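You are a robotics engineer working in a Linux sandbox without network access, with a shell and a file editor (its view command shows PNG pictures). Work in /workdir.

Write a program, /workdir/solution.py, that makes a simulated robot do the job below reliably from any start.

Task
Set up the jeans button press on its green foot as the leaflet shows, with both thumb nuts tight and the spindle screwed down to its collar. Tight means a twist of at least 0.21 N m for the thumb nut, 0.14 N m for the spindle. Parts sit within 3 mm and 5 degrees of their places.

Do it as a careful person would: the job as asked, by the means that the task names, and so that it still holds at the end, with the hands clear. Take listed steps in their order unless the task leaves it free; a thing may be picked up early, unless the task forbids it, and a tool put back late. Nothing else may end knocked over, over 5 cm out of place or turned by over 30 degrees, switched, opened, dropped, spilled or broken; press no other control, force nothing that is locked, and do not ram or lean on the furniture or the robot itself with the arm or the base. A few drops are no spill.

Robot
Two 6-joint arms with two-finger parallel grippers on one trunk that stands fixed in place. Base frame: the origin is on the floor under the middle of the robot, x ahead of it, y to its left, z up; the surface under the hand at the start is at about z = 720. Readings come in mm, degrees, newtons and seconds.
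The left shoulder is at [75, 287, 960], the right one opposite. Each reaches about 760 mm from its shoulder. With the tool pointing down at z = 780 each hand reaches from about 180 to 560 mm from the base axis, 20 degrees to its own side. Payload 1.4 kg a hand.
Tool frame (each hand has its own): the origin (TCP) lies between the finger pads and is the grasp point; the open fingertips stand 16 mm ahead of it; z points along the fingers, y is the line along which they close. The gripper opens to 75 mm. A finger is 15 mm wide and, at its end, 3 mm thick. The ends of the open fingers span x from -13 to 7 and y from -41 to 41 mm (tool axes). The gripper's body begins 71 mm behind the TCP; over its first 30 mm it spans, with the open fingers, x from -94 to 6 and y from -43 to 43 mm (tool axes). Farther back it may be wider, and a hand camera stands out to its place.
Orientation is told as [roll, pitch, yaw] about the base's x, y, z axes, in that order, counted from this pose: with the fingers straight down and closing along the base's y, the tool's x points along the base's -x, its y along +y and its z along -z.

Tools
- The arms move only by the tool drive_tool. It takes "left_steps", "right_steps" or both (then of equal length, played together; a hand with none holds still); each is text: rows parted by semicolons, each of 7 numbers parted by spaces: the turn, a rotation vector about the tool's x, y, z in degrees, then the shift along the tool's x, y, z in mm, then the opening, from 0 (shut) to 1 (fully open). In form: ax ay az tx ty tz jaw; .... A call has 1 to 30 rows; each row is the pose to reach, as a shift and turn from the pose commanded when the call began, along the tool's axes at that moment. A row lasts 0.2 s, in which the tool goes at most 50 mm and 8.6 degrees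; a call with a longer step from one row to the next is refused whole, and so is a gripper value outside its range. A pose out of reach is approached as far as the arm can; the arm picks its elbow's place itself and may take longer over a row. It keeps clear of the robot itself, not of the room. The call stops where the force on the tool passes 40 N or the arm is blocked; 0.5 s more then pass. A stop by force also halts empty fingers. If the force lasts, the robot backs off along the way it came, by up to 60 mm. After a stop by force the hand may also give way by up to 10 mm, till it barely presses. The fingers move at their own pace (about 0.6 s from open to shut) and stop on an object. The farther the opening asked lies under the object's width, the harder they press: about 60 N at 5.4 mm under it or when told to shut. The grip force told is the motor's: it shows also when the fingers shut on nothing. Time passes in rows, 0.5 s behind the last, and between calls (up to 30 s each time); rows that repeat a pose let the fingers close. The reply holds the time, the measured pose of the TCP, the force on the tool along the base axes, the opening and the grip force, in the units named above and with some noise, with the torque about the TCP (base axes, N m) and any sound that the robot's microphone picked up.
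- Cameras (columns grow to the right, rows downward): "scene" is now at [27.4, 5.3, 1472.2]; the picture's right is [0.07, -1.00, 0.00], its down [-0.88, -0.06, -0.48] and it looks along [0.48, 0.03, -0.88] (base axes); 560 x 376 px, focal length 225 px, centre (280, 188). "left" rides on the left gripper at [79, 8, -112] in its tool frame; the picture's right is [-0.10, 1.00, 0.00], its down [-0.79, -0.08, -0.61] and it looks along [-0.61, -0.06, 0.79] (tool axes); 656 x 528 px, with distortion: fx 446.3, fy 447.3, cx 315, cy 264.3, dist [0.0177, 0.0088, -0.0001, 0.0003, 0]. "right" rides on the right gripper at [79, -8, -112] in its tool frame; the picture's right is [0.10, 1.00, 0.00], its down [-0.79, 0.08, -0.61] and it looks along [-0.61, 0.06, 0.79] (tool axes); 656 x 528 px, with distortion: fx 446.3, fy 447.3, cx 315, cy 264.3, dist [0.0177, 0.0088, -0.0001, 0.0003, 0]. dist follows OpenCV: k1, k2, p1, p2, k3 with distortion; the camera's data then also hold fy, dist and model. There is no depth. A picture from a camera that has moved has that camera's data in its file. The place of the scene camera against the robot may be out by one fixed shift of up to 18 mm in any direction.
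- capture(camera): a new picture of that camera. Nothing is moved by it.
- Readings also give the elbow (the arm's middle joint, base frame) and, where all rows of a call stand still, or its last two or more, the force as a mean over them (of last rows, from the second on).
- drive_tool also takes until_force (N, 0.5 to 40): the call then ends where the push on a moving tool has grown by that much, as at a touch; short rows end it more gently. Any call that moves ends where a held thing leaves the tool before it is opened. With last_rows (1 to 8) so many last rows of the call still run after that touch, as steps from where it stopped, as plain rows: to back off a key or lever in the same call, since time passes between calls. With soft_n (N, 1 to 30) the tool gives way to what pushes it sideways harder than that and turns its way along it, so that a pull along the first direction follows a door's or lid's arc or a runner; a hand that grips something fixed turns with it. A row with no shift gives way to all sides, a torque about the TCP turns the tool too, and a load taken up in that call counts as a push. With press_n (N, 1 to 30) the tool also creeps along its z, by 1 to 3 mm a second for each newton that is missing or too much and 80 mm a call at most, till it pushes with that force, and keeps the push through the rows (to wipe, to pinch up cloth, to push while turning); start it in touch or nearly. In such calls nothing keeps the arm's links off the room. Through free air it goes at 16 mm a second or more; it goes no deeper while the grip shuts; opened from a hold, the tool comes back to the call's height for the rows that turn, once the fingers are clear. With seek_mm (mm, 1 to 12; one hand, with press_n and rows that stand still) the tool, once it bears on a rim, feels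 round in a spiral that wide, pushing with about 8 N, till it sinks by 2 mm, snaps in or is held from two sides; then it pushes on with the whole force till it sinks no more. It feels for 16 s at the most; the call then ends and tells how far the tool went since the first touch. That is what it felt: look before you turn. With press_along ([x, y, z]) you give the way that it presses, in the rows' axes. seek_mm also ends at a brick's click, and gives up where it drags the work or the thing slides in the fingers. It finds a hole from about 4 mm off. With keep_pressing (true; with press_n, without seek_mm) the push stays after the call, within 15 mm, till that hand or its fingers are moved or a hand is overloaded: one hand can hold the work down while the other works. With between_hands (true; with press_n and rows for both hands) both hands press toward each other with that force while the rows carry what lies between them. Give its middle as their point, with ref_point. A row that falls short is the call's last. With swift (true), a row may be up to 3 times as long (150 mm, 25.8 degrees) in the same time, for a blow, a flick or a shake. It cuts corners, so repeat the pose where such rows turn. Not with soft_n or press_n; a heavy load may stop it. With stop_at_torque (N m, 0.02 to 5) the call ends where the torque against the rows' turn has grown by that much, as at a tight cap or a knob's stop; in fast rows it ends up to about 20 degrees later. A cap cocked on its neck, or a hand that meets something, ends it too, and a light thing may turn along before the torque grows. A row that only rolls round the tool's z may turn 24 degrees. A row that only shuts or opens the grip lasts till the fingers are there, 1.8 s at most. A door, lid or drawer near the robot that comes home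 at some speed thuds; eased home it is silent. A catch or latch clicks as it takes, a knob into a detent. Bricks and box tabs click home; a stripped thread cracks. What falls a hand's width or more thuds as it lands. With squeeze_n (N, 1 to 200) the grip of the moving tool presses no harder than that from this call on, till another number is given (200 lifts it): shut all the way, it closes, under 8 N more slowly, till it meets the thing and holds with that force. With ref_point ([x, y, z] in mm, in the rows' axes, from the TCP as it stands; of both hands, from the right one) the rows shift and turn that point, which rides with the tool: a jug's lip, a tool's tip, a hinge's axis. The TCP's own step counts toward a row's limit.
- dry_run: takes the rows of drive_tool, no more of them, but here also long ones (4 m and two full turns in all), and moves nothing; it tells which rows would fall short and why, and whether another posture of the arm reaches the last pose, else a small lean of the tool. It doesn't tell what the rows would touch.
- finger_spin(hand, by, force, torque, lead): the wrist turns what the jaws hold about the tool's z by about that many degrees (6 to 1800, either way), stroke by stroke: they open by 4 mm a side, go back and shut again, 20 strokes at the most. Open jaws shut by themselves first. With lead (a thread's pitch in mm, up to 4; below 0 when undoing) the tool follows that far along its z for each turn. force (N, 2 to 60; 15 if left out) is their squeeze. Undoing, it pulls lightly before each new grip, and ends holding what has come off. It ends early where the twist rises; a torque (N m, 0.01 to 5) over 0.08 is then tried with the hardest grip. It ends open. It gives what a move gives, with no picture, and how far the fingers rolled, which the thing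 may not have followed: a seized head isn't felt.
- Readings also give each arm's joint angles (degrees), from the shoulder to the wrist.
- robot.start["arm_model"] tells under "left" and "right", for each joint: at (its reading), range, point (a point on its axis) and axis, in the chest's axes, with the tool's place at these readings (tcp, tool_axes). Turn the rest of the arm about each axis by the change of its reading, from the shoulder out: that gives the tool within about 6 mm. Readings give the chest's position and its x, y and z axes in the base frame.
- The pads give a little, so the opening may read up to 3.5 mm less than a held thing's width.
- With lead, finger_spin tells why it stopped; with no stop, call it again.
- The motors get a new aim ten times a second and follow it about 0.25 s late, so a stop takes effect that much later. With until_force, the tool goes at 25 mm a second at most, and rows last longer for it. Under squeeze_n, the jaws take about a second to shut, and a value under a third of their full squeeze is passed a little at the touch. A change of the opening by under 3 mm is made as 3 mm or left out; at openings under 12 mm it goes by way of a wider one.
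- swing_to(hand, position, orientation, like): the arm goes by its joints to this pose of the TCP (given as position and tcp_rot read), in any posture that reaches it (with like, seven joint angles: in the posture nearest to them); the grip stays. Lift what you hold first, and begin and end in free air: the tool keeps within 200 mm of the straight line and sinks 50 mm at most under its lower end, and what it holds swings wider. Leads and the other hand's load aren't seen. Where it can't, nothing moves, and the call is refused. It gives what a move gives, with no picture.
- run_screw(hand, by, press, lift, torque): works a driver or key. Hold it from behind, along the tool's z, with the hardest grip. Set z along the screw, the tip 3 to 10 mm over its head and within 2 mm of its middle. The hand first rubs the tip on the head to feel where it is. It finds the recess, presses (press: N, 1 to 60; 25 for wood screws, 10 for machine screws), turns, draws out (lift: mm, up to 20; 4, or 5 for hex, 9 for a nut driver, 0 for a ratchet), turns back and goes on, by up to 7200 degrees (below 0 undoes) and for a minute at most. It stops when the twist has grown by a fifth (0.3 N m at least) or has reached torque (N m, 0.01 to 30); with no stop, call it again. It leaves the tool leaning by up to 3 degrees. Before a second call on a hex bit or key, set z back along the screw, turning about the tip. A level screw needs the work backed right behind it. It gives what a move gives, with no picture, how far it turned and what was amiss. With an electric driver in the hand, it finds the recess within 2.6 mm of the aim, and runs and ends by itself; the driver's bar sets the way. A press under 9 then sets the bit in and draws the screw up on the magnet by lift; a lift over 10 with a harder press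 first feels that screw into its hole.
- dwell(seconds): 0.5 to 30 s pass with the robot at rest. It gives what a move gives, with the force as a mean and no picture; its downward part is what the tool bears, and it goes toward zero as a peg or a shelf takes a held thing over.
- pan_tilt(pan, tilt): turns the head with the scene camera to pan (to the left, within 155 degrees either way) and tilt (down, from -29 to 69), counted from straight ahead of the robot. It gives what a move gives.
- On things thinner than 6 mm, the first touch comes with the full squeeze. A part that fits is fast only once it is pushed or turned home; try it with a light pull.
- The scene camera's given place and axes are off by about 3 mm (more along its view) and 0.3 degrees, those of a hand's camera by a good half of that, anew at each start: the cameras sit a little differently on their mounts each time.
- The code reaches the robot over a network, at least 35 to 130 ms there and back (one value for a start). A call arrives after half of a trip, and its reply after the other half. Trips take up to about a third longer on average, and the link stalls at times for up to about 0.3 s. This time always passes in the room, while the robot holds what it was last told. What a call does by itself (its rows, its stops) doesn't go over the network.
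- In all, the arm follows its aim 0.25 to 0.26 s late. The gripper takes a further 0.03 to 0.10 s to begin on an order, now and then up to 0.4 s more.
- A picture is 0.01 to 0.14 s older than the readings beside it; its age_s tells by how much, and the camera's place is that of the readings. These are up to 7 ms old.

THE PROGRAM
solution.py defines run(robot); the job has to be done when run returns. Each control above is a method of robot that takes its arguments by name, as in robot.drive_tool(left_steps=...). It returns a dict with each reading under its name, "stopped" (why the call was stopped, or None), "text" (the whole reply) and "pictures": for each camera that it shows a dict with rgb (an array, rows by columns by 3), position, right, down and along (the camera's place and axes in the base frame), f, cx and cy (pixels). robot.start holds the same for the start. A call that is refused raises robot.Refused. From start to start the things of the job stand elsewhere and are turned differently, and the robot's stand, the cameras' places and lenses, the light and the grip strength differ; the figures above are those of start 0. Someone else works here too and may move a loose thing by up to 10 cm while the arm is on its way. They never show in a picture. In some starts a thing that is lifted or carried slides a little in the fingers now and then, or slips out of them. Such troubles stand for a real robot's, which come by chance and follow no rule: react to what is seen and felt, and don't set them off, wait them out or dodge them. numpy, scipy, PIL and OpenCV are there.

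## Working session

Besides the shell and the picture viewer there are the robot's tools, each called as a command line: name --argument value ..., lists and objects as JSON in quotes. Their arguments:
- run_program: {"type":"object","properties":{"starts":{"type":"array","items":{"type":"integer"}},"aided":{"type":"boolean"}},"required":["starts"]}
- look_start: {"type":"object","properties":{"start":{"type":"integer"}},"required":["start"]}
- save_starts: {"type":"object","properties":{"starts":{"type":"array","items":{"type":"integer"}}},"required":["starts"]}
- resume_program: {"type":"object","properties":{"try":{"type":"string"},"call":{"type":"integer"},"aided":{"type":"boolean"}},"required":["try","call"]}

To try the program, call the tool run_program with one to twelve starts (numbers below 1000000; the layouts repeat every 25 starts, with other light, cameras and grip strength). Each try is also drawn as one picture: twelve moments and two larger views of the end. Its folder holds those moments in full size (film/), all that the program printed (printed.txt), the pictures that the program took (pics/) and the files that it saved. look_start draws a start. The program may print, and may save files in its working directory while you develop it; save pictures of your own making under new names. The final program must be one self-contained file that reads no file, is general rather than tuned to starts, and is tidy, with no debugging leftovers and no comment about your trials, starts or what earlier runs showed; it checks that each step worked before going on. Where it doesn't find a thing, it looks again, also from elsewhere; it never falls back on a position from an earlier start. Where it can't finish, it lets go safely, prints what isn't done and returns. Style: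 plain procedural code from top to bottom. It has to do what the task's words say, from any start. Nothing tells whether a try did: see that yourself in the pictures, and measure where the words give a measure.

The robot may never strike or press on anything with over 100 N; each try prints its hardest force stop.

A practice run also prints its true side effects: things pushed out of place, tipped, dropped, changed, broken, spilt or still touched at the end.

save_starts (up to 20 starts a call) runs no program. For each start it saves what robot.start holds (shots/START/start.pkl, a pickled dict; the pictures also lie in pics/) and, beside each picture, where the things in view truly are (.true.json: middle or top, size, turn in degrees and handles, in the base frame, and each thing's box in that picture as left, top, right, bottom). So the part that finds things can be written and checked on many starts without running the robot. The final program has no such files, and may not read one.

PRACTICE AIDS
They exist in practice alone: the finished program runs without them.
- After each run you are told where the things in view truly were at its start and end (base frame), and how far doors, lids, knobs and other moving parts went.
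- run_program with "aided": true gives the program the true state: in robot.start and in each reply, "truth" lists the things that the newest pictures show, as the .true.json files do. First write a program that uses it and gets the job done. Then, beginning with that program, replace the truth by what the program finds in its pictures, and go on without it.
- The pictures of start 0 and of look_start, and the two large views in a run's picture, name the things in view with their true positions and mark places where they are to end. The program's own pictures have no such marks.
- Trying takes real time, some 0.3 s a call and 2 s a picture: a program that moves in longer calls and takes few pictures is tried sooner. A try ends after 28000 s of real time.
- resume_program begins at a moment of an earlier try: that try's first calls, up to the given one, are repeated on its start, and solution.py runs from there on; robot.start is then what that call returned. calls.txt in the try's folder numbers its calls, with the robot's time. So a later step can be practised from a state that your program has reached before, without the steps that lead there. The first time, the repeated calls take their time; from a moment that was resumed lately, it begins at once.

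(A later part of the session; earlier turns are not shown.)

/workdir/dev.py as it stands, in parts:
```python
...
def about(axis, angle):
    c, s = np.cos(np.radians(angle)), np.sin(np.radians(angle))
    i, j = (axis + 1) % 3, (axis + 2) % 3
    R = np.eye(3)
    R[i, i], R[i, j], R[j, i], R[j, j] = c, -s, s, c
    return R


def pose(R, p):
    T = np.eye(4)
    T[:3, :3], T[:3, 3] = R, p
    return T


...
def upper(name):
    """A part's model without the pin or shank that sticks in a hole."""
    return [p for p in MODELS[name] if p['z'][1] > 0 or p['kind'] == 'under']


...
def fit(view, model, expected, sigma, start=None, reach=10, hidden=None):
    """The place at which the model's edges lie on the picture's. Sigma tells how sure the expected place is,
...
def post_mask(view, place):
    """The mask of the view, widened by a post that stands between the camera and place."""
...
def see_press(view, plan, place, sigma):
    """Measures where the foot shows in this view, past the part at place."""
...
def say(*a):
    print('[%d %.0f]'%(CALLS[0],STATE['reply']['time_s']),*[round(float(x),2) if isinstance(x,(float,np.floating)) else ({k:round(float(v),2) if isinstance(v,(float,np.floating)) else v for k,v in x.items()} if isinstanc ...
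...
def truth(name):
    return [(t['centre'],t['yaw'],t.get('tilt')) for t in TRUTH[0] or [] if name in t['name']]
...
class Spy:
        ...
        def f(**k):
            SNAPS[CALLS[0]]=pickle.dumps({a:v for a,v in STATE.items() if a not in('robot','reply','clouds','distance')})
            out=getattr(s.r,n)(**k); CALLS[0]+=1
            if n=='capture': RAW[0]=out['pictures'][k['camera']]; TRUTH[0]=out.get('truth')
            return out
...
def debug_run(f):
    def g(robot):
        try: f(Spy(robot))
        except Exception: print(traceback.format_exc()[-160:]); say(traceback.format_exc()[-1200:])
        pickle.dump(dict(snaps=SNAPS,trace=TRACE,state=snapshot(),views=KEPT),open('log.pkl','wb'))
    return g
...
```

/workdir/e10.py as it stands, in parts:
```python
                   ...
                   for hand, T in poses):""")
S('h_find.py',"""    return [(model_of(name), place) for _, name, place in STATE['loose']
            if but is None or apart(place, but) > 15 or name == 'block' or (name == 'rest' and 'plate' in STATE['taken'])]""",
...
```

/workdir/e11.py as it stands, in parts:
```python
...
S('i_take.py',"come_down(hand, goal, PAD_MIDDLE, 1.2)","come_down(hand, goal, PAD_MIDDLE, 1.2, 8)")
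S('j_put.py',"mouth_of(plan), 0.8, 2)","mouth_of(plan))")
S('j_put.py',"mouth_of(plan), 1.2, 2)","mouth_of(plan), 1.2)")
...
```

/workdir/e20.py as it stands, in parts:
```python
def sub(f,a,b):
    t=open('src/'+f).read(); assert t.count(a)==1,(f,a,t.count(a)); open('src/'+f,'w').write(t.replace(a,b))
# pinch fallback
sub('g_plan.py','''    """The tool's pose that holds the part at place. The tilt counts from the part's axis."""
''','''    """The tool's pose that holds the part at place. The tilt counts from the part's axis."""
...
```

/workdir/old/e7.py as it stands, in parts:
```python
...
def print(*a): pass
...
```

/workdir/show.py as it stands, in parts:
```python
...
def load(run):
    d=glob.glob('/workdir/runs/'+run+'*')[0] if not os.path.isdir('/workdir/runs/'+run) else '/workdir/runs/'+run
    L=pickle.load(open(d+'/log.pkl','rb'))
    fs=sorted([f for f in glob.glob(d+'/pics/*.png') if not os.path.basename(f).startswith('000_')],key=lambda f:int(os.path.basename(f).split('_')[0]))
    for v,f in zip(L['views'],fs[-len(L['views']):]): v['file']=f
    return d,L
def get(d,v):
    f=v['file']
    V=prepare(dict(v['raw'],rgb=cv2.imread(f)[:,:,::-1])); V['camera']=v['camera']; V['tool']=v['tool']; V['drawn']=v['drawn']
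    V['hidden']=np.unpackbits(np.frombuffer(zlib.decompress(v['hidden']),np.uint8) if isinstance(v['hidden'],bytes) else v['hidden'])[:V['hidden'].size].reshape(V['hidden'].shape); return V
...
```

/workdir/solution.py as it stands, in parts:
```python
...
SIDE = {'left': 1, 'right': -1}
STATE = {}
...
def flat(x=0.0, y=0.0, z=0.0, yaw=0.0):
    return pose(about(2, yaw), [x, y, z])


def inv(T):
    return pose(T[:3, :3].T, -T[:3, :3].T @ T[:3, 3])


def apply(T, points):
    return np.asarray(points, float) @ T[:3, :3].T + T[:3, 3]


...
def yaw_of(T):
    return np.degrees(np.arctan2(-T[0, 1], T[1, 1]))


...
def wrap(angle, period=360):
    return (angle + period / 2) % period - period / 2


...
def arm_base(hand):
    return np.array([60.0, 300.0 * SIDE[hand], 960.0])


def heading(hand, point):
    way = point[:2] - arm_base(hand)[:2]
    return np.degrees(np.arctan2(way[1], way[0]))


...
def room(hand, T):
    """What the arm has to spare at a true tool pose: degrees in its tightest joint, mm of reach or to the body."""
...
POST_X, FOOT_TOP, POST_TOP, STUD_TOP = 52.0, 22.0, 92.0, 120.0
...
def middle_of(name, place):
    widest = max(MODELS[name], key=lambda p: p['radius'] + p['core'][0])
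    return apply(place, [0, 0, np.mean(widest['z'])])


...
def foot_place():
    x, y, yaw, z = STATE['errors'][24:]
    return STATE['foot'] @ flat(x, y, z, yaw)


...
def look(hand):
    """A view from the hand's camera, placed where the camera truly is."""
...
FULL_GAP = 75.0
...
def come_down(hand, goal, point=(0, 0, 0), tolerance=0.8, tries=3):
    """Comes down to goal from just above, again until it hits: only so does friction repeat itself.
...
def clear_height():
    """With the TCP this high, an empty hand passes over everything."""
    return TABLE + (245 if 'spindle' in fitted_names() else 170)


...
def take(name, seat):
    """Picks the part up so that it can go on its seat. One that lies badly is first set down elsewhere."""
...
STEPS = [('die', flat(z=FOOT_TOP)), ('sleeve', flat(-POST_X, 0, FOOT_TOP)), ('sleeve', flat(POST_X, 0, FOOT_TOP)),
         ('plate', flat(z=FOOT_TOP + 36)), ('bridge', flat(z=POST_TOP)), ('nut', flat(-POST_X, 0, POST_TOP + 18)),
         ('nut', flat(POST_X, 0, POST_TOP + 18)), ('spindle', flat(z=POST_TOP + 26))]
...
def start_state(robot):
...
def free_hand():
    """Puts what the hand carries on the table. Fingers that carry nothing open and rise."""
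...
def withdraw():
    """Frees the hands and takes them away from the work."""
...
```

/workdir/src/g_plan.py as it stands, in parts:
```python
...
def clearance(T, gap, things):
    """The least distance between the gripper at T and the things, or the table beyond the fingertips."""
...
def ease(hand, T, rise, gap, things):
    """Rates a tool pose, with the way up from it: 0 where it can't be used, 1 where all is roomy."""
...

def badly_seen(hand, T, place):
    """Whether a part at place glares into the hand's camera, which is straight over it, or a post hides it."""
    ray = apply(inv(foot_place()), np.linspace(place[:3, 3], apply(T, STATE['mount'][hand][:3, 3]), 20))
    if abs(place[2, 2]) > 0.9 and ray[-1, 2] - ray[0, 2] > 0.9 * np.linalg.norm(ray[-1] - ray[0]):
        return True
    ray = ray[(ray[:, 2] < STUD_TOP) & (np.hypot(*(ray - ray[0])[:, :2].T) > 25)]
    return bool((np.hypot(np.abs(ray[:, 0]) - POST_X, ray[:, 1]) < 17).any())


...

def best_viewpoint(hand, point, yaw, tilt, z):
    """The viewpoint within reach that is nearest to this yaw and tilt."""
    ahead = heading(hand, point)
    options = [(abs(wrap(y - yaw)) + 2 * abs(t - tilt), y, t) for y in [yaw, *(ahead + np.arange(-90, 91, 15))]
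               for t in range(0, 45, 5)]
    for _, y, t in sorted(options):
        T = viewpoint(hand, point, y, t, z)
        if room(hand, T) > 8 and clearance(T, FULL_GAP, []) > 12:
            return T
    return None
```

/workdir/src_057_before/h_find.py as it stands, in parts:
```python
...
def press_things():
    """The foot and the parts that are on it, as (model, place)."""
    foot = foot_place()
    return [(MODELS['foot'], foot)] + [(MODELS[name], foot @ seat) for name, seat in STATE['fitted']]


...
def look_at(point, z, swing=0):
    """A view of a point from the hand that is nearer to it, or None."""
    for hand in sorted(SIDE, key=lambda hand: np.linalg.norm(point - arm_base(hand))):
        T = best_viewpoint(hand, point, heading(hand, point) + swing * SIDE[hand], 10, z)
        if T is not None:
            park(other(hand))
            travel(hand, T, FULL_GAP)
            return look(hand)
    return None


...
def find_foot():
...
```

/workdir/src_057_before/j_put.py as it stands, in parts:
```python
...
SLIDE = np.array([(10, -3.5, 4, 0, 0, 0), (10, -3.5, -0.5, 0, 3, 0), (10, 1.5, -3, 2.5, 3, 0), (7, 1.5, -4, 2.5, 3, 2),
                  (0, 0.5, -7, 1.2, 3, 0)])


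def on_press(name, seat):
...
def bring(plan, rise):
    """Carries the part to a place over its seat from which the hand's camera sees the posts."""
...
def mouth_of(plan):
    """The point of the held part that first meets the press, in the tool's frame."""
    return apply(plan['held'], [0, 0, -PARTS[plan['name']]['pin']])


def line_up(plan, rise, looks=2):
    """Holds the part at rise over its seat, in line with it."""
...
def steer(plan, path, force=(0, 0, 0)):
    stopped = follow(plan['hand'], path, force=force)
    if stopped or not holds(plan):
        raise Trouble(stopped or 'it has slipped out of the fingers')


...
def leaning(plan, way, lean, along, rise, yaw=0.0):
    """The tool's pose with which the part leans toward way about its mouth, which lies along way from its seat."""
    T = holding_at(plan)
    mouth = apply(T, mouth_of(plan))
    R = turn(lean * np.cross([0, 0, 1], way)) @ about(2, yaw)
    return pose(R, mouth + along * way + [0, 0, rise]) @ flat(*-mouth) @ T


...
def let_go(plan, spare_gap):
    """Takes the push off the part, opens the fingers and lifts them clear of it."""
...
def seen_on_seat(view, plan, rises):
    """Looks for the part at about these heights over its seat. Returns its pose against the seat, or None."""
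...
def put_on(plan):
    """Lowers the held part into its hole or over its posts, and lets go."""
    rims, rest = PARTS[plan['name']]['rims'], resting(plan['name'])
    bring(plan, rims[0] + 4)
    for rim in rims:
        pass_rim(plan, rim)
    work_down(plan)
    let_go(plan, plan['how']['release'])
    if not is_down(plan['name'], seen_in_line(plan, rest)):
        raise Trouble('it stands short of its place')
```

```bash
cd /workdir && cat > e21.py <<'E'
exec(open('e20.py').read().split('# pinch')[0])
sub('g_plan.py','''def badly_seen(hand, T, place):
    """Whether a part at place glares into the hand's camera, which is straight over it, or a post hides it."""
    ray = apply(inv(foot_place()), np.linspace(place[:3, 3], apply(T, STATE['mount'][hand][:3, 3]), 20))
    if abs(place[2, 2]) > 0.9 and ray[-1, 2] - ray[0, 2] > 0.9 * np.linalg.norm(ray[-1] - ray[0]):
        return True
    ray = ray[(ray[:, 2] < STUD_TOP) & (np.hypot(*(ray - ray[0])[:, :2].T) > 25)]
    return bool((np.hypot(np.abs(ray[:, 0]) - POST_X, ray[:, 1]) < 17).any())
''','''def past_posts(hand, T, point):
    """How near the sight from the hand's camera to a point passes the axis of a post on its way."""
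    ray = apply(inv(foot_place()), np.linspace(point, apply(T, STATE['mount'][hand][:3, 3]), 20))
    ray = ray[(ray[:, 2] < STUD_TOP) & (np.hypot(*(ray - ray[0])[:, :2].T) > 25)]
    return np.hypot(np.abs(ray[:, 0]) - POST_X, ray[:, 1]).min(initial=np.inf)


def badly_seen(hand, T, place):
    """Whether a part at place glares into the hand's camera, which is straight over it, or a post hides it."""
    sight = apply(T, STATE['mount'][hand][:3, 3]) - place[:3, 3]
    glares = abs(place[2, 2]) > 0.9 and sight[2] > 0.9 * np.linalg.norm(sight)
    return glares or past_posts(hand, T, place[:3, 3]) < 17
''')
sub('g_plan.py','''def best_viewpoint(hand, point, yaw, tilt, z):
    """The viewpoint within reach that is nearest to this yaw and tilt."""''','''def best_viewpoint(hand, point, yaw, tilt, z, off_posts=0):
    """The viewpoint within reach that is nearest to this yaw and tilt, with the posts so far off the sight."""''')
sub('g_plan.py',"        if room(hand, T) > 8 and clearance(T, FULL_GAP, []) > 12:","        if room(hand, T) > 8 and past_posts(hand, T, point) >= off_posts and clearance(T, FULL_GAP, []) > 12:")
sub('h_find.py','''    for hand in sorted(SIDE, key=lambda hand: np.linalg.norm(point - arm_base(hand))):
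        T = best_viewpoint(hand, point, heading(hand, point) + swing * SIDE[hand], 10, z)
''','''    for off_posts, hand in product((22, 0), sorted(SIDE, key=lambda hand: np.linalg.norm(point - arm_base(hand)))):
        T = best_viewpoint(hand, point, heading(hand, point) + swing * SIDE[hand], 10, z, off_posts)
''')
sub('j_put.py','''    let_go(plan, plan['how']['release'])
''','''    let_go(plan, plan['how']['release'] + DRIFT)
    STATE['lost'], STATE['last'] = True, [middle_of(plan['name'], plan['foot'] @ plan['seat'])]
''')
sub('j_put.py','''                  (0, 0.5, -7, 1.2, 3, 0)])
''','''                  (0, 0.5, -7, 1.2, 3, 0)])
DRIFT = 3.0   # how far the hand may stray sideways as it rises from a part
''')
E
python3 e21.py && cat > x21.py <<'E'

def survey(tag, name, seat):
    for swing in (0, -70, 45):
        plan = dict(name=name, seat=seat, foot=foot_place())
        view = look_at(apply(foot_place() @ seat, [0, 0, 15]), clear_height(), swing)
        say('SURVEY', tag, swing, view['hand'], round(wrap(yaw_of(view['tool']) - yaw_of(foot_place()), 180)))
        seen_on_seat(view, plan, [0, 8, 12.5])

def cock(plan, rng):
    bring(plan, 16.5); line_up(plan, 17)
    ways = []
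    for yaw in range(0, 360, 15):
        way = apply(flat(yaw=yaw), [1, 0, 0])
        if ease(plan['hand'], leaning(plan, way, 24, -1.5, 10), 25, 36, press_things()) > 0.05: ways.append(way)
    way = ways[rng.integers(len(ways))]
    say('COCK', len(ways), round(wrap(np.degrees(np.arctan2(way[1], way[0])) - yaw_of(foot_place()))))
    come_down(plan['hand'], leaning(plan, way, 24, -1.0, 18), mouth_of(plan), 1.2)
    steer(plan, [leaning(plan, way, 24, -1.0, z) for z in (16, 14, 12, 10, 9)], [0, 0, -1])
    let_go(plan, 8)
    say('SURVEY release'); seen_on_seat(look(plan['hand']), plan, [0])

def experiment(robot):
    start_state(robot); find_foot(); name, seat = STEPS[0]
    rng = np.random.default_rng(int(abs(STATE['errors'][0]) * 1e6))
    for cycle in range(3):
        STATE.update(astray=None, lost=cycle > 0, last=[middle_of(name, foot_place() @ seat)] * (cycle > 0), nearer=0.0, tried=dict(take=[], turn=[]))
        for attempt in range(3):
            try:
                if STATE['plan']: free_hand()
                plan = take(name, seat)
                if cycle < 2:
                    cock(plan, rng); survey('cocked', name, seat)
                else:
                    put_on(plan); survey('seated', name, seat); print('put on')
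                break
            except (Trouble, robot.Refused) as trouble:
                say('TROUBLE', name, trouble, truth(name)); print(cycle, trouble); STATE['lost'] = True
    withdraw()
run = debug_run(experiment)
E
python3 build.py x21.py
```

```text
2308 lines
```

run_program --starts '[114,102,106,119,121,104,124,101]' --aided true

```text
start 114: the program ran to its end; ended at 287 s after 180 calls; force stops 0; side effects: press die does not stay where it was left; picture: runs/058_start114/film.png
truly, at the start (base frame, mm): cup die middle [440.0, -306.0, 756.0], turned -110.0 degrees; punch plate middle [617.0, 0.0, 743.0], turned -148.0 degrees; bridge middle [535.0, 81.0, 733.0], turned 62.0 degrees; spring sleeve middle [674.0, -120.0, 738.0], turned 168.0 degrees; spring sleeve middle [570.0, 223.0, 738.0], turned -18.0 degrees; thumb nut middle [349.0, -8.0, 728.0], turned 148.0 degrees; thumb nut middle [400.0, -80.0, 728.0], turned 176.0 degrees; spindle middle [411.0, -386.0, 765.0], turned -110.0 degrees; die block middle [425.0, -349.0, 738.0], turned -110.0 degrees; scrap tray middle [136.0, -454.0, 737.0], turned -135.0 degrees; plate rest middle [617.0, 0.0, 731.0], turned -148.0 degrees
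truly, at the end (base frame, mm): cup die middle [483.0, -119.0, 747.0], turned 61.0 degrees; punch plate middle [617.0, 0.0, 743.0], turned -148.0 degrees; bridge middle [535.0, 81.0, 733.0], turned 62.0 degrees; spring sleeve middle [674.0, -120.0, 738.0], turned 168.0 degrees; spring sleeve middle [570.0, 223.0, 738.0], turned -18.0 degrees; thumb nut middle [349.0, -8.0, 728.0], turned 148.0 degrees; thumb nut middle [400.0, -80.0, 728.0], turned 176.0 degrees; spindle middle [411.0, -386.0, 765.0], turned -110.0 degrees; die block middle [425.0, -349.0, 738.0], turned -110.0 degrees; scrap tray middle [136.0, -454.0, 737.0], turned -135.0 degrees
1 it is not where it was seen
1 the fingers did not get round it
1 the fingers shut beside it
2 the right hand was stopped: stopped in row 5 (right hand): the held thing left the tool; the commanded pose is now the measured one
2 the fingers did not get round it
2 the fingers did not get round it

start 102: the program ran to its end; ended at 354 s after 213 calls; force stops 0; side effects: none; picture: runs/058_start102/film.png
truly, at the start (base frame, mm): cup die middle [496.0, -81.0, 756.0], turned -109.0 degrees; punch plate middle [455.0, 237.0, 743.0], turned -74.0 degrees; bridge middle [558.0, 76.0, 733.0], turned -12.0 degrees; spring sleeve middle [263.0, 108.0, 738.0], turned 20.0 degrees; spring sleeve middle [462.0, 346.0, 738.0], turned -69.0 degrees; thumb nut middle [353.0, -103.0, 728.0], turned 59.0 degrees; thumb nut middle [340.0, -181.0, 728.0], turned 149.0 degrees; spindle middle [468.0, -161.0, 765.0], turned -109.0 degrees; die block middle [481.0, -123.0, 738.0], turned -109.0 degrees; plate rest middle [455.0, 237.0, 731.0], turned -74.0 degrees
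truly, at the end (base frame, mm): cup die middle [417.0, 50.0, 742.0], turned -148.0 degrees; punch plate middle [455.0, 237.0, 743.0], turned -74.0 degrees; bridge middle [558.0, 76.0, 733.0], turned -12.0 degrees; spring sleeve middle [263.0, 108.0, 738.0], turned 20.0 degrees; spring sleeve middle [462.0, 346.0, 738.0], turned -69.0 degrees; thumb nut middle [353.0, -103.0, 728.0], turned 59.0 degrees; thumb nut middle [340.0, -181.0, 728.0], turned 149.0 degrees; spindle middle [468.0, -161.0, 765.0], turned -109.0 degrees; scrap tray middle [417.0, -425.0, 737.0], turned -90.0 degrees; clamp nut middle [407.0, -650.0, 869.0], turned -90.0 degrees; plate rest middle [455.0, 237.0, 731.0], turned -74.0 degrees; grader lid middle [407.0, -650.0, 844.0], turned -90.0 degrees; red sieve middle [407.0, -650.0, 822.0], turned -90.0 degrees; cracked sieve middle [407.0, -650.0, 801.0], turned -90.0 degrees
2 it is not where it was seen
put on

start 106: the program ran to its end; ended at 474 s after 268 calls; force stops 1, the hardest at 40 N; side effects: none; picture: runs/058_start106/film.png
truly, at the start (base frame, mm): cup die middle [519.0, -196.0, 756.0], turned -78.0 degrees; punch plate middle [690.0, 260.0, 743.0], turned -89.0 degrees; bridge middle [463.0, 402.0, 733.0], turned -80.0 degrees; spring sleeve middle [423.0, 282.0, 738.0], turned -63.0 degrees; spring sleeve middle [410.0, 22.0, 738.0], turned 10.0 degrees; thumb nut middle [412.0, 149.0, 728.0], turned -139.0 degrees; thumb nut middle [649.0, 21.0, 728.0], turned -150.0 degrees; spindle middle [536.0, -279.0, 765.0], turned -78.0 degrees; die block middle [528.0, -240.0, 738.0], turned -78.0 degrees
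truly, at the end (base frame, mm): cup die middle [513.0, 50.0, 749.0], turned -38.0 degrees; punch plate middle [690.0, 260.0, 743.0], turned -89.0 degrees; bridge middle [463.0, 402.0, 733.0], turned -80.0 degrees; spring sleeve middle [423.0, 282.0, 738.0], turned -63.0 degrees; spring sleeve middle [410.0, 22.0, 738.0], turned 10.0 degrees; thumb nut middle [412.0, 149.0, 728.0], turned -139.0 degrees; thumb nut middle [649.0, 21.0, 728.0], turned -150.0 degrees; spindle middle [535.0, -276.0, 765.0], turned -78.0 degrees; clamp nut middle [507.0, -650.0, 869.0], turned -90.0 degrees; scrap tray middle [517.0, -425.0, 737.0], turned -90.0 degrees; die block middle [527.0, -237.0, 738.0], turned -78.0 degrees; grader lid middle [507.0, -650.0, 844.0], turned -90.0 degrees
0 the left hand was stopped: stopped in row 10 (left hand): the force on the tool passed its limit at 40 N (the readings are from after the stop); the commanded pose is now the measured one
0 no hand can take it to its place
0 no hand can take it to its place
2 it is not where it was seen
2 it is not where it was seen
2 it is not where it was seen

start 119: the program ran to its end; ended at 702 s after 385 calls; force stops 0; side effects: none; picture: runs/058_start119/film.png
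truly, at the start (base frame, mm): cup die middle [399.0, -35.0, 756.0], turned -79.0 degrees; punch plate middle [631.0, 272.0, 743.0], turned -89.0 degrees; bridge middle [428.0, 392.0, 733.0], turned -134.0 degrees; spring sleeve middle [369.0, 210.0, 738.0], turned -168.0 degrees; spring sleeve middle [319.0, 349.0, 738.0], turned -88.0 degrees; thumb nut middle [564.0, 67.0, 728.0], turned -119.0 degrees; thumb nut middle [530.0, -120.0, 728.0], turned 167.0 degrees; spindle middle [415.0, -119.0, 765.0], turned -79.0 degrees; die block middle [408.0, -80.0, 738.0], turned -79.0 degrees; plate rest middle [631.0, 272.0, 731.0], turned -89.0 degrees
truly, at the end (base frame, mm): cup die middle [463.0, 100.0, 750.0], turned -152.0 degrees; punch plate middle [631.0, 272.0, 743.0], turned -89.0 degrees; bridge middle [428.0, 392.0, 733.0], turned -134.0 degrees; spring sleeve middle [369.0, 210.0, 738.0], turned -168.0 degrees; spring sleeve middle [319.0, 349.0, 738.0], turned -88.0 degrees; thumb nut middle [564.0, 67.0, 728.0], turned -119.0 degrees; thumb nut middle [530.0, -120.0, 728.0], turned 167.0 degrees; spindle middle [415.0, -119.0, 765.0], turned -78.0 degrees; clamp nut middle [457.0, -600.0, 869.0], turned -90.0 degrees; scrap tray middle [467.0, -375.0, 737.0], turned -90.0 degrees; grader lid middle [457.0, -600.0, 844.0], turned -90.0 degrees; red sieve middle [457.0, -600.0, 822.0], turned -90.0 degrees; cracked sieve middle [457.0, -600.0, 801.0], turned -90.0 degrees; blue sieve middle [457.0, -600.0, 780.0], turned -90.0 degrees; die block middle [407.0, -80.0, 738.0], turned -78.0 degrees
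1 it is not where it was seen
1 it is not where it was seen
2 it is not where it was seen
2 it is not where it was seen
2 it is not where it was seen

start 121: the program ran to its end; ended at 1628 s after 910 calls; force stops 0; side effects: none; picture: runs/058_start121/film.png
truly, at the start (base frame, mm): cup die middle [501.0, -78.0, 756.0], turned -76.0 degrees; punch plate middle [413.0, 347.0, 743.0], turned -58.0 degrees; bridge middle [547.0, 197.0, 733.0], turned 162.0 degrees; spring sleeve middle [516.0, 57.0, 738.0], turned -145.0 degrees; spring sleeve middle [429.0, -73.0, 738.0], turned 118.0 degrees; thumb nut middle [322.0, -116.0, 728.0], turned 0.0 degrees; thumb nut middle [606.0, 3.0, 728.0], turned 35.0 degrees; spindle middle [522.0, -160.0, 765.0], turned -76.0 degrees; clamp nut middle [407.0, -600.0, 869.0], turned -90.0 degrees; grader lid middle [407.0, -600.0, 844.0], turned -90.0 degrees; red sieve middle [407.0, -600.0, 822.0], turned -90.0 degrees; cracked sieve middle [407.0, -600.0, 801.0], turned -90.0 degrees; blue sieve middle [407.0, -600.0, 780.0], turned -90.0 degrees; scrap tray middle [417.0, -375.0, 737.0], turned -90.0 degrees; green sieve middle [407.0, -600.0, 759.0], turned -90.0 degrees; grader base middle [407.0, -600.0, 795.0], turned -90.0 degrees
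truly, at the end (base frame, mm): cup die middle [413.0, 100.0, 750.0], turned -99.0 degrees; punch plate middle [413.0, 347.0, 743.0], turned -58.0 degrees; bridge middle [547.0, 197.0, 733.0], turned 162.0 degrees; spring sleeve middle [516.0, 57.0, 738.0], turned -145.0 degrees; spring sleeve middle [429.0, -73.0, 738.0], turned 118.0 degrees; thumb nut middle [322.0, -116.0, 728.0], turned 0.0 degrees; thumb nut middle [606.0, 3.0, 728.0], turned 35.0 degrees; spindle middle [521.0, -159.0, 765.0], turned -75.0 degrees; clamp nut middle [407.0, -600.0, 869.0], turned -90.0 degrees; grader lid middle [407.0, -600.0, 844.0], turned -90.0 degrees; scrap tray middle [417.0, -375.0, 737.0], turned -90.0 degrees; plate rest middle [413.0, 347.0, 731.0], turned -58.0 degrees; red sieve middle [407.0, -600.0, 822.0], turned -90.0 degrees; cracked sieve middle [407.0, -600.0, 801.0], turned -90.0 degrees; blue sieve middle [407.0, -600.0, 780.0], turned -90.0 degrees; green sieve middle [407.0, -600.0, 759.0], turned -90.0 degrees
1 it is nowhere to be seen
1 it is nowhere to be seen
1 it is nowhere to be seen
2 it is nowhere to be seen
2 it is nowhere to be seen
2 it is nowhere to be seen

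start 104: the program ran to its end; ended at 341 s after 212 calls; force stops 0; side effects: none; picture: runs/058_start104/film.png
truly, at the start (base frame, mm): cup die middle [447.0, -45.0, 756.0], turned -81.0 degrees; punch plate middle [529.0, 301.0, 743.0], turned -112.0 degrees; bridge middle [345.0, 65.0, 733.0], turned 79.0 degrees; spring sleeve middle [603.0, 116.0, 738.0], turned 54.0 degrees; spring sleeve middle [416.0, 252.0, 738.0], turned 68.0 degrees; thumb nut middle [614.0, -49.0, 728.0], turned 97.0 degrees; thumb nut middle [347.0, -177.0, 728.0], turned 14.0 degrees; spindle middle [460.0, -129.0, 765.0], turned -81.0 degrees; clamp nut middle [457.0, -550.0, 869.0], turned -90.0 degrees; grader lid middle [457.0, -550.0, 844.0], turned -90.0 degrees; red sieve middle [457.0, -550.0, 822.0], turned -90.0 degrees; cracked sieve middle [457.0, -550.0, 801.0], turned -90.0 degrees; blue sieve middle [457.0, -550.0, 780.0], turned -90.0 degrees; green sieve middle [457.0, -550.0, 759.0], turned -90.0 degrees; grader base middle [457.0, -550.0, 795.0], turned -90.0 degrees; scrap tray middle [467.0, -325.0, 737.0], turned -90.0 degrees
truly, at the end (base frame, mm): cup die middle [467.0, 150.0, 742.0], turned -18.0 degrees; punch plate middle [529.0, 301.0, 743.0], turned -112.0 degrees; bridge middle [345.0, 65.0, 733.0], turned 79.0 degrees; spring sleeve middle [603.0, 116.0, 738.0], turned 54.0 degrees; spring sleeve middle [416.0, 252.0, 738.0], turned 68.0 degrees; thumb nut middle [614.0, -49.0, 728.0], turned 97.0 degrees; thumb nut middle [347.0, -177.0, 728.0], turned 14.0 degrees; spindle middle [460.0, -128.0, 765.0], turned -82.0 degrees; clamp nut middle [457.0, -550.0, 869.0], turned -90.0 degrees; grader lid middle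 [457.0, -550.0, 844.0], turned -90.0 degrees; red sieve middle [457.0, -550.0, 822.0], turned -90.0 degrees; cracked sieve middle [457.0, -550.0, 801.0], turned -90.0 degrees; scrap tray middle [467.0, -325.0, 737.0], turned -90.0 degrees; blue sieve middle [457.0, -550.0, 780.0], turned -90.0 degrees; plate rest middle [529.0, 301.0, 731.0], turned -112.0 degrees; green sieve middle [457.0, -550.0, 759.0], turned -90.0 degrees
1 it is not where it was seen
put on

start 124: the program ran to its end; ended at 501 s after 311 calls; force stops 2, the hardest at 42 N; side effects: none; picture: runs/058_start124/film.png
truly, at the start (base frame, mm): cup die middle [371.0, -341.0, 756.0], turned -133.0 degrees; punch plate middle [752.0, -54.0, 743.0], turned -172.0 degrees; bridge middle [451.0, 99.0, 733.0], turned -158.0 degrees; spring sleeve middle [756.0, 102.0, 738.0], turned 6.0 degrees; spring sleeve middle [624.0, -82.0, 738.0], turned -149.0 degrees; thumb nut middle [364.0, -91.0, 728.0], turned -78.0 degrees; thumb nut middle [493.0, -235.0, 728.0], turned 40.0 degrees; spindle middle [313.0, -404.0, 765.0], turned -133.0 degrees; die block middle [340.0, -374.0, 738.0], turned -133.0 degrees; leaflet middle [633.0, -374.0, 853.0], turned -141.0 degrees; scrap tray middle [136.0, -454.0, 737.0], turned -135.0 degrees
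truly, at the end (base frame, mm): cup die middle [472.0, -118.0, 742.0], turned -172.0 degrees; punch plate middle [752.0, -54.0, 743.0], turned -172.0 degrees; bridge middle [451.0, 99.0, 733.0], turned -158.0 degrees; spring sleeve middle [756.0, 102.0, 738.0], turned 6.0 degrees; spring sleeve middle [624.0, -82.0, 738.0], turned -149.0 degrees; thumb nut middle [364.0, -91.0, 728.0], turned -78.0 degrees; thumb nut middle [493.0, -235.0, 728.0], turned 40.0 degrees; spindle middle [313.0, -404.0, 765.0], turned -133.0 degrees; die block middle [340.0, -374.0, 738.0], turned -133.0 degrees; scrap tray middle [136.0, -454.0, 737.0], turned -135.0 degrees; leaflet middle [633.0, -374.0, 853.0], turned -141.0 degrees
2 the right hand was stopped: stopped in row 5 (right hand): the force on the tool passed its limit at 42 N (the readings are from after the stop); the commanded pose is now the measured one
put on

start 101: the program ran to its end; ended at 604 s after 331 calls; force stops 0; side effects: none; picture: runs/058_start101/film.png
truly, at the start (base frame, mm): cup die middle [566.0, -102.0, 756.0], turned -106.0 degrees; punch plate middle [549.0, 328.0, 743.0], turned -84.0 degrees; bridge middle [343.0, 193.0, 733.0], turned 101.0 degrees; spring sleeve middle [374.0, 60.0, 738.0], turned -5.0 degrees; thumb nut middle [379.0, -48.0, 728.0], turned -180.0 degrees; thumb nut middle [561.0, 152.0, 728.0], turned 73.0 degrees; spindle middle [542.0, -184.0, 765.0], turned -106.0 degrees; clamp nut middle [457.0, -600.0, 869.0], turned -90.0 degrees; grader lid middle [457.0, -600.0, 844.0], turned -90.0 degrees; red sieve middle [457.0, -600.0, 822.0], turned -90.0 degrees; cracked sieve middle [457.0, -600.0, 801.0], turned -90.0 degrees; scrap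 tray middle [467.0, -375.0, 737.0], turned -90.0 degrees; blue sieve middle [457.0, -600.0, 780.0], turned -90.0 degrees; green sieve middle [457.0, -600.0, 759.0], turned -90.0 degrees; grader base middle [457.0, -600.0, 795.0], turned -90.0 degrees; plate rest middle [549.0, 328.0, 731.0], turned -84.0 degrees
truly, at the end (base frame, mm): cup die middle [471.0, 99.0, 749.0], turned -12.0 degrees; punch plate middle [549.0, 328.0, 743.0], turned -84.0 degrees; bridge middle [343.0, 193.0, 733.0], turned 101.0 degrees; spring sleeve middle [652.0, 336.0, 738.0], turned 149.0 degrees; spring sleeve middle [374.0, 60.0, 738.0], turned -5.0 degrees; thumb nut middle [379.0, -48.0, 728.0], turned -180.0 degrees; thumb nut middle [561.0, 152.0, 728.0], turned 73.0 degrees; spindle middle [542.0, -183.0, 765.0], turned -106.0 degrees; clamp nut middle [457.0, -600.0, 869.0], turned -90.0 degrees; grader lid middle [457.0, -600.0, 844.0], turned -90.0 degrees; scrap tray middle [467.0, -375.0, 737.0], turned -90.0 degrees; red sieve middle [457.0, -600.0, 822.0], turned -90.0 degrees; cracked sieve middle [457.0, -600.0, 801.0], turned -90.0 degrees; plate rest middle [549.0, 328.0, 731.0], turned -84.0 degrees; blue sieve middle [457.0, -600.0, 780.0], turned -90.0 degrees
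1 it is nowhere to be seen
2 the fingers did not get round it
2 the fingers did not get round it
2 it is not where it was seen
```

```bash
cd /workdir; for s in 114 102 106 119 121 104 124 101; do echo "== $s"; grep -E "SURVEY|seen die|COCK" runs/058_start$s/debug.txt | sed -E 's/^\[[0-9]+ [0-9]+\] +//; s/SURVEY //; s/seen die//; s/TRUE \[\(\[[0-9.]+, -?[0-9.]+, /T/; s/\], -?[0-9.]+, / tilt /; s/\)\]//' | tr -s ' ' | paste -sd' ' | sed -E 's/(cocked|seated|release|COCK)/\n\1/g' | grep -v '^$'; done
```

```text
== 114
COCK 3 -122 
release  0.28 27 [ 0.6 -2.7 2.1 0.1 -0.3 0. ] T750.0 tilt 25 
cocked 0 right -37  0.45 45 [-0.6 -2.2 2.6 0.3 -0.1 0. ] T750.0 tilt 25 
cocked -70 right 48  0.64 65 [-0.5 -1.7 -0.3 0.8 0.6 -0. ] T750.0 tilt 25 
cocked 45 right -66  0.53 53 [-3. -2. 1.3 1.3 -1.5 -0. ] T750.0 tilt 25
== 102
COCK 1 90 
release  0.36 36 [-0.4 0.4 -1.4 -0.9 -0.3 -0. ] T749.0 tilt 31 
cocked 0 left 55  0.46 46 [-3.2 3.1 -0.4 -0.6 -0.9 -0. ] T749.0 tilt 31 
cocked -70 left -20  0.45 45 [ 2.4 2.7 11.1 -0.2 0.2 -0. ] T749.0 tilt 31 
cocked 45 left -80  0.65 65 [ 1. 0.1 -4.5 0.4 0.1 0. ] T749.0 tilt 31 
COCK 2 90 
release  0.46 46 [ 0.5 0. 0.5 -0.8 -1. -0. ] T750.0 tilt 23 
cocked 0 left 55  0.49 49 [-2. 2. 1.9 -1.3 -0.2 -0. ] T750.0 tilt 23 
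cocked -70 left -20  0.45 45 [ 0.7 2.9 2.7 -0.4 -0. -0. ] T750.0 tilt 23 
cocked 45 left -79  0.6 60 [ 0.1 0.4 -0.9 -0. 0.4 0. ] T750.0 tilt 23  0.9 90 [-0.1 0.7 0.2 -1.3 -0.2 0. ] T742.0 tilt 0 
seated 0 left 55  0.83 84 [ 0.4 1.1 1.1 -0.5 -0.4 -0. ] T742.0 tilt 0 
seated -70 left -20  0.92 92 [ 0.8 -0.1 1.7 0.4 0.8 -0. ] T742.0 tilt 0 
seated 45 left -80  0.84 84 [-0.2 1.4 1.5 -0.7 0.2 0. ] T742.0 tilt 0
== 106
COCK 1 -90 
release  0.25 25 [-0.3 -1.7 1.5 1. -0.7 -0. ] T749.0 tilt 31 
COCK 1 90 
release  0.27 27 [-0.6 0.4 -1.2 -0.3 0.3 -0. ] T749.0 tilt 31 
cocked 0 left 61  0.42 42 [-1.6 1.4 -1.6 -0.4 -0.2 -0. ] T749.0 tilt 31 
cocked -70 left 31  0.44 44 [-1.7 3. 1. -0.8 -0.3 -0. ] T749.0 tilt 31 
cocked 45 left -74  0.49 49 [ 0.7 1. -2.5 -0.1 0.2 0. ] T749.0 tilt 31
== 119
COCK 1 92 
release  0.34 34 [ 1.8 -0.2 -0.2 0.3 0.6 0. ] T749.0 tilt 26 
cocked 0 left 64  0.57 57 [-0.7 0.2 -2.8 0.6 -0.8 0. ] T749.0 tilt 26 
cocked -70 left 34  0.39 39 [ 0.3 1.3 -5.3 -0.1 -0.1 -0. ] T749.0 tilt 26 
cocked 45 left -71  0.6 60 [ 4.5 1.4 -1.2 0.7 1.2 0. ] T749.0 tilt 26 
COCK 1 92 
release  0.37 37 [-0. 0.4 0.2 -1.3 0.1 0. ] T750.0 tilt 29 
cocked 0 left 64  0.35 35 [-0.7 1.6 -6.5 -0.2 0. -0. ] T750.0 tilt 29 
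cocked -70 left 34  0.48 48 [-1.9 3.3 1.1 -1.5 -0.5 -0. ] T750.0 tilt 29 
cocked 45 left -71  0.64 65 [ 1.8 0.6 -3.8 0.9 0.2 0. ] T750.0 tilt 29
== 121
COCK 1 91 
release  0.34 34 [-0.7 -0.1 0.8 -0.6 0.3 0. ] T750.0 tilt 23 
cocked 0 left 61  0.29 29 [ 0.1 0.7 -3.3 -0.2 -0.2 -0. ] T750.0 tilt 23 
cocked -70 left -29  0.38 38 [ 1.5 3.2 2.6 -0.9 0.5 -0. ] T750.0 tilt 23 
cocked 45 left -74  0.62 62 [ 0.9 0.9 -0.9 0.5 0.4 0. ] T750.0 tilt 23
== 104
COCK 2 88 
release  0.31 31 [ 0.3 0. 1.4 -0.8 0.6 0. ] T749.0 tilt 31 
cocked 0 left 68  0.51 51 [-1.1 2.7 0.7 -0.6 -0.9 -0. ] T749.0 tilt 31 
cocked -70 left -22  0.53 51 [ 2. 4.4 1.9 -1.5 0.7 0. ] T749.0 tilt 31 
cocked 45 left -67  0.57 58 [ 0.7 1.9 -0.3 -0.7 0.6 0. ] T749.0 tilt 31 
COCK 2 -92 
release  0.32 31 [-0.9 -1.3 6.5 0.5 0. 0. ] T750.0 tilt 25 
cocked 0 left 68  0.48 48 [ 1.4 -1.8 4.9 -0.3 0.7 -0. ] T750.0 tilt 25 
cocked -70 left -22  0.4 40 [-1.5 -2.8 1.4 1. -0.2 0. ] T750.0 tilt 25 
cocked 45 left -67  0.55 55 [-1.4 -0.5 7.1 -0.8 -0.4 -0. ] T750.0 tilt 25  0.93 92 [ 0.3 1.1 0.9 -1. 0.1 -0. ] T742.0 tilt 0 
seated 0 left 68  0.85 85 [ 0.8 1.3 1.5 -0.8 0.2 -0. ] T742.0 tilt 0 
seated -70 left -22  0.76 77 [ 1.2 -0.1 1.2 0.4 0.8 0. ] T742.0 tilt 0 
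seated 45 left -67  0.83 83 [-0.1 1.2 1. -0.6 -0.1 0. ] T742.0 tilt 0
== 124
COCK 4 -106 
release  0.24 23 [-0.5 -3.3 -0.6 -0.4 0.1 -0. ] T750.0 tilt 27 
cocked 0 right -37  0.39 39 [-1.1 -0.9 6.4 0.5 -0.2 -0. ] T750.0 tilt 27 
cocked -70 right 49  0.6 60 [ 2.5 -2.3 -1.8 1.1 0.7 -0. ] T750.0 tilt 27 
cocked 45 right -66  0.47 47 [-2.3 -2.2 4.3 0.4 -1.1 0. ] T750.0 tilt 27 
COCK 3 -106 
release  0.22 22 [-0.9 -2.7 0.4 0.3 -0. 0. ] T749.0 tilt 27 
cocked 0 right -36  0.43 43 [-0.5 -1.9 3.2 0.4 0. -0. ] T749.0 tilt 27 
cocked -70 right 49  0.58 59 [ 0.7 -2.7 -0.8 0.4 0.2 -0. ] T749.0 tilt 27 
cocked 45 right -66  0.43 43 [-2.5 -2.1 2.6 0.9 -1.1 0. ] T749.0 tilt 27  0.89 88 [ 0.4 0.8 0.7 -0.8 -0.2 -0. ] T742.0 tilt 0  0.76 76 [-0. -0.2 -0.5 1. 0. 0. ] T742.0 tilt 0 
seated 0 right -36  0.86 87 [-1. 0.1 1.5 -0.3 -0.9 -0. ] T742.0 tilt 0 
seated -70 right 49  0.91 91 [-0.5 -1.1 0.8 1. -0.7 0. ] T742.0 tilt 0 
seated 45 right -66  0.89 89 [-0. -0.3 -0.3 -0.7 0.2 -0. ] T742.0 tilt 0
== 101
COCK 3 28 
release  0.4 40 [ 1.8 -0.5 -0.1 2.1 -0.5 0. ] T748.0 tilt 15 
cocked 0 left 63  0.8 80 [1. 0.1 0.6 0.2 0.8 0. ] T748.0 tilt 15 
cocked -70 left -27  0.46 46 [ 3. 2.2 5.8 -0.8 1.5 -0. ] T748.0 tilt 15 
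cocked 45 left -72  0.57 57 [ 3.2 1.4 3.4 -1. 0.8 0. ] T748.0 tilt 15 
COCK 3 -92 
release  0.34 33 [-1.7 -2.2 4.2 0.5 -0.6 -0. ] T749.0 tilt 27 
cocked 0 left 63  0.56 56 [ 0.4 -1.4 5.4 -0.5 0.6 -0. ] T749.0 tilt 27 
cocked -70 left -27  0.36 36 [-0.5 -2.5 5.4 1.1 0.2 -0. ] T749.0 tilt 27 
cocked 45 left -72  0.53 53 [-2.2 -1.4 4.5 -0.2 -0.8 -0. ] T749.0 tilt 27
```

```bash
cd /workdir && for s in 114 119 101; do echo "== $s"; awk '/SURVEY cocked 45/{f=1} f' runs/058_start$s/debug.txt | grep -E "best|near|plan|TROUBLE|gripped|in hand" | sed -E "s/\(\[[0-9.]+, -?[0-9.]+, 738.0\].*//; s/'name': 'die', //; s/np.float64//g" | tr -s ' ' | cut -c1-175 | head -17; done; grep -h "  any" runs/058_start121/debug.txt | head -2 | cut -c1-200
```

```text
== 114
[92 139] best 2.63 [ 469. -113.6 756. ] lean 26.66 low 734.74 TRUE [([473.0, -122.0, 750.0], -154.0, 25), 
[92 139] plan {'hand': 'right', 'tilt': 35, 'ease': 0.04, 'seat_yaw': 316.67, 'yaw': 103.68} [28, 3, 0, 0.0, 0.0, 5.0] 
[95 146] near 0.68 [(0.9, 74), (0.9, 73)] [ 468.1 -112.7 751.6] [-0.8 -0.9 2.4 -1.4 1.4 -0.2]
[98 150] near 0.01 [(0.0, 0), (0.0, 0)] [ 456.2 -101.6 751.6] [-7.1 13.4 -6. 0. -0. 0. ]
[98 150] TROUBLE die it is not where it was seen [([473.0, -122.0, 750.0], -154.0, 25), 
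[107 169] best 2.6 [ 469.7 -112.9 753.3] lean 32.98 low 732.33 TRUE [([473.0, -122.0, 750.0], -154.0, 25), 
[107 169] plan {'hand': 'right', 'tilt': -15, 'ease': 0.0, 'yaw': 94.36} [28, 3, 0, 0.0, 0.0, 5.0] [321.1 -89.1 752.8] [-1.6 -1.3 -9.8]
[110 176] near 0.7 [(0.15, 15), (0.87, 83)] [ 468.6 -109. 747.4] [-0.8 0. -0.3 0.6 -1. 0.2]
[113 179] near 0.75 [(0.78, 69), (0.84, 76)] [ 470.1 -104.7 745. ] [ 1.7 2.3 -4.3 5.4 -5.6 1. ]
[122 194] TROUBLE die the fingers did not get round it [([473.0, -122.0, 750.0], -154.0, 25), 
[122 194] plan {'hand': 'right', 'tilt': -20, 'ease': 0.0, 'yaw': 83.57} [28, 3, 0, 0.0, 0.0, 5.0] [322.3 -88.2 752.2] [-2.8 -2.2 -9.3]
[125 199] near 0.68 [(0.06, 6), (0.56, 54)] [ 472.3 -106.4 742.9] [ 2. -2.8 -0.7 -4.1 -3.9 -1.2]
[128 202] near 0.71 [(0.76, 71), (0.76, 71)] [ 473.3 -100.4 741.4] [ 0.3 4.1 -4.8 -0.9 -5.2 0.9]
[134 212] gripped 39.2 59.7 [ 3.4 1.5 -1.2 -0.1 1.1 -1.4]
[134 212] TROUBLE die the fingers shut beside it [([473.0, -122.0, 750.0], -154.0, 25), 
[138 216] TROUBLE die the right hand was stopped: stopped in row 5 (right hand): the held thing left the tool; the commanded pose is now the measured one [([473.0, -122.0, 750
[149 235] best 2.44 [ 467. -113.5 752.4] lean 24.32 low 731.06 TRUE [([470.0, -121.0, 749.0], -147.0, 27), 
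== 119
[93 139] best 2.26 [458.9 90.6 753.5] lean 27.62 low 732.21 TRUE [([464.0, 101.0, 749.0], -34.0, 26), 
[93 139] plan {'hand': 'left', 'tilt': 35, 'ease': 0.17, 'seat_yaw': 358.31, 'yaw': 339.29} [28, 3, 0, 0.0, 0.0, 5.0] 
[96 146] near 0.64 [(0.82, 76), (0.84, 75)] [462.8 88.5 745.9] [ 0.5 0.4 -1.9 2.3 0.1 -2.9]
[99 153] near 0.7 [(0.39, 42), (0.38, 41)] [460.6 90.8 745.6] [-0.8 -2.8 1.2 -8.1 -2.5 0.1]
[99 153] TROUBLE die it is not where it was seen [([464.0, 101.0, 749.0], -34.0, 26), 
[108 171] best 2.46 [462. 89. 751.9] lean 31.74 low 730.9 TRUE [([464.0, 101.0, 749.0], -34.0, 26), 
[108 171] plan {'hand': 'left', 'tilt': 25, 'ease': 0.01, 'seat_yaw': 358.31, 'yaw': 328.69} [28, 3, 0, 0.0, 0.0, 5.0] 
[111 180] near 0.63 [(0.7, 66), (0.69, 66)] [464.1 88.4 744.1] [-0.7 -2.3 -0.9 -0. 3.8 -0.2]
[114 186] near 0.66 [(0.3, 31), (0.31, 34)] [470.2 86.4 742. ] [-0.8 4.3 -5.2 -3.2 1.5 -0.3]
[114 186] TROUBLE die it is not where it was seen [([464.0, 101.0, 749.0], -34.0, 26), 
[123 202] best 2.33 [460.8 89. 752.1] lean 30.03 low 730.95 TRUE [([464.0, 101.0, 749.0], -34.0, 26), 
[123 202] plan {'hand': 'right', 'tilt': -10, 'ease': 0.0, 'yaw': 152.96} [28, 3, 0, 0.0, 0.0, 5.0] [321.4 89.9 752.5] [-1.7 0.1 -9.8]
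[128 214] near 0.56 [(0.02, 2), (0.48, 60)] [459.8 92.8 746.1] [-3.8 -4.7 3. -4.9 2.9 -0.2]
[131 219] near 0.83 [(0.76, 78), (0.76, 78)] [462.4 90.1 750.9] [ 2. 5. 2.9 6.3 -1.4 0.1]
[135 225] gripped 26.8 56.0 [-1.4 -0.4 1.1 0.2 -0.4 0.3]
[138 228] in hand die 0.81 43 [-0.4 -1.6 1.1 0.3 -0.1 -0. ] y 0.3
[142 238] in hand die 0.83 44 [-0. -1.2 -1.6 -0.7 0.4 0. ] y 0.5
== 101
[199 358] best 1.95 [456.5 119.7 752.3] lean 27.69 low 731.09 TRUE [([465.0, 102.0, 748.0], -80.0, 15), 
[222 404] TROUBLE die it is nowhere to be seen [([465.0, 102.0, 748.0], -80.0, 15), 
[232 426] best 2.3 [453.8 114.8 750.9] lean 8.37 low 730.1 TRUE [([465.0, 102.0, 748.0], -80.0, 15), 
[232 426] plan {'hand': 'left', 'tilt': 15, 'ease': 0.41, 'seat_yaw': 362.14, 'yaw': 290.26} [28, 3, 0, 0.0, 0.0, 5.0] 
[235 435] near 0.69 [(0.8, 79), (0.7, 69)] [454.3 113.5 744.4] [-0.4 -0.7 0.2 -1.5 -0.9 0. ]
[238 438] near 0.74 [(0.34, 37), (0.81, 85)] [451.9 112.6 746.3] [-2.1 -1.2 2.1 -5.2 -2.6 0.1]
[245 450] gripped 26.2 50.6 [-4.2 2.1 0.4 -0.8 -0.5 0.6]
[248 452] in hand die 0.78 68 [ 0.3 2.7 -0.6 6.1 2.3 -0.4] y -1.3
[251 459] in hand die 0.79 69 [ 0.2 0.4 0.1 0.1 0. -0. ] y -1.0
[256 466] in hand die 0.86 76 [-0.1 0.2 0.2 0.3 0. -0. ] y -1.0
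[261 472] in hand die 0.82 72 [-0. 0.1 0.1 0.2 -0. -0. ] y -1.0
[288 521] best 2.69 [461.4 110.7 754. ] lean 25.43 low 732.67 TRUE [([471.0, 99.0, 749.0], -12.0, 27), 
[288 521] plan {'hand': 'right', 'tilt': -70, 'ease': 0.0, 'yaw': 162.79} [28, 3, 0, 0.0, 0.0, 5.0] [ 343.6 -124. 741.3] [ 3. 1.8 -9.4]
[293 535] near 0.64 [(0.43, 50), (0.43, 50)] [457.2 114.9 748.2] [ 2.7 2.3 -0.7 1.9 -1.5 0.2]
[296 540] near 0.81 [(0.71, 82), (0.72, 83)] [460.9 113.4 751.9] [-0.2 -1.8 5.1 4.6 1.1 -0.2]
[305 555] TROUBLE die the fingers did not get round it [([471.0, 99.0, 749.0], -12.0, 27), 
[305 555] plan {'hand': 'left', 'tilt': 40, 'ease': 0.22, 'seat_yaw': 362.14, 'yaw': -18.19} [28, 3, 0, 0.0, 0.0, 5.0] 
[93 142]   any die [418.2  90.1 747.4] [(np.float64(0.9), 34, -1), (np.float64(0.87), 32, -1), (np.float64(0.86), 32, -1), (np.float64(0.78), 86, 0)]
[98 153]   any die [500.4 -83.5 756. ] [(np.float64(0.73), 25, 12), (np.float64(0.71), 66, 24), (np.float64(0.71), 89, 24), (np.float64(0.71), 65, 24)]
```

```bash
cd /workdir && cat > t_die2.py <<'E'
from show import *
import dev,re
dev.say=lambda *a:None
FAM=[flat()]+[pose(about(2,y)@about(1,27),about(2,y)@[4.3,0,7.5]) for y in range(0,360,15)]
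for s in (114,102,106,119,121,104,124,101):
    d,L=load('058_start%d'%s); text=open(d+'/debug.txt').read(); STATE.clear(); STATE.update(L['state']); STATE['fitted']=[]
    calls=[int(c) for c in re.findall(r'\[(\d+) \d+\] SURVEY (?:cocked|seated)',text)]
    for k in range(0,len(calls),3):
        R=[]
        for c in calls[k:k+3]:
            v=[v for v in L['views'] if v['call']==c][0]; V=get(d,v); plan=dict(name='die',foot=foot_place())
            see_press(V,plan,foot_place()@flat(z=22),1); seat=plan['foot']@flat(z=22)
            R.append([fit(V,upper('die'),seat@T,[.7,.7,.7,2,2,2],reach=5,hidden=post_mask(V,seat))['share'] for T in FAM])
        t=[t for t in v['truth'] if t['name']=='cup die'][0]; f=[round((t['centre'][0]-17)/50)*50+17,round(t['centre'][1]/50)*50] if s not in(114,124) else [472,-117.7]
        dd=round(wrap(np.degrees(np.arctan2(t['centre'][1]-f[1],t['centre'][0]-f[0]))-yaw_of(foot_place())))%360
        R=np.array(R); out=''
        for use in ([0,1],[0,1,2]):
            m=R[use].mean(0); out+=' | up %.2f cocked %.2f at %d'%(m[0],m[1:].max(),15*m[1:].argmax())
        print(s,'tilt',t['tilt'],'dir',dd,out,flush=True)
E
python3 t_die2.py
```

```text
114 tilt 25 dir 236  | up 0.43 cocked 0.85 at 240 | up 0.34 cocked 0.84 at 225
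102 tilt 31 dir 90  | up 0.29 cocked 0.79 at 90 | up 0.36 cocked 0.78 at 90
102 tilt 23 dir 90  | up 0.38 cocked 0.82 at 90 | up 0.45 cocked 0.82 at 90
102 tilt 0 dir 270  | up 0.87 cocked 0.48 at 45 | up 0.86 cocked 0.46 at 75
106 tilt 31 dir 90  | up 0.22 cocked 0.69 at 105 | up 0.28 cocked 0.65 at 105
119 tilt 26 dir 73  | up 0.45 cocked 0.70 at 75 | up 0.40 cocked 0.68 at 75
119 tilt 29 dir 92  | up 0.22 cocked 0.61 at 105 | up 0.33 cocked 0.63 at 105
121 tilt 23 dir 91  | up 0.18 cocked 0.62 at 90 | up 0.30 cocked 0.62 at 90
104 tilt 31 dir 88  | up 0.21 cocked 0.76 at 90 | up 0.27 cocked 0.74 at 90
104 tilt 25 dir 268  | up 0.30 cocked 0.81 at 270 | up 0.33 cocked 0.78 at 270
104 tilt 0 dir 268  | up 0.80 cocked 0.47 at 345 | up 0.80 cocked 0.43 at 60
124 tilt 27 dir 256  | up 0.27 cocked 0.77 at 255 | up 0.22 cocked 0.79 at 255
124 tilt 27 dir 241  | up 0.31 cocked 0.86 at 240 | up 0.26 cocked 0.84 at 240
124 tilt 0 dir 224  | up 0.87 cocked 0.46 at 225 | up 0.88 cocked 0.47 at 135
101 tilt 15 dir 43  | up 0.57 cocked 0.47 at 45 | up 0.48 cocked 0.49 at 60
101 tilt 27 dir 254  | up 0.24 cocked 0.84 at 255 | up 0.21 cocked 0.78 at 255
```

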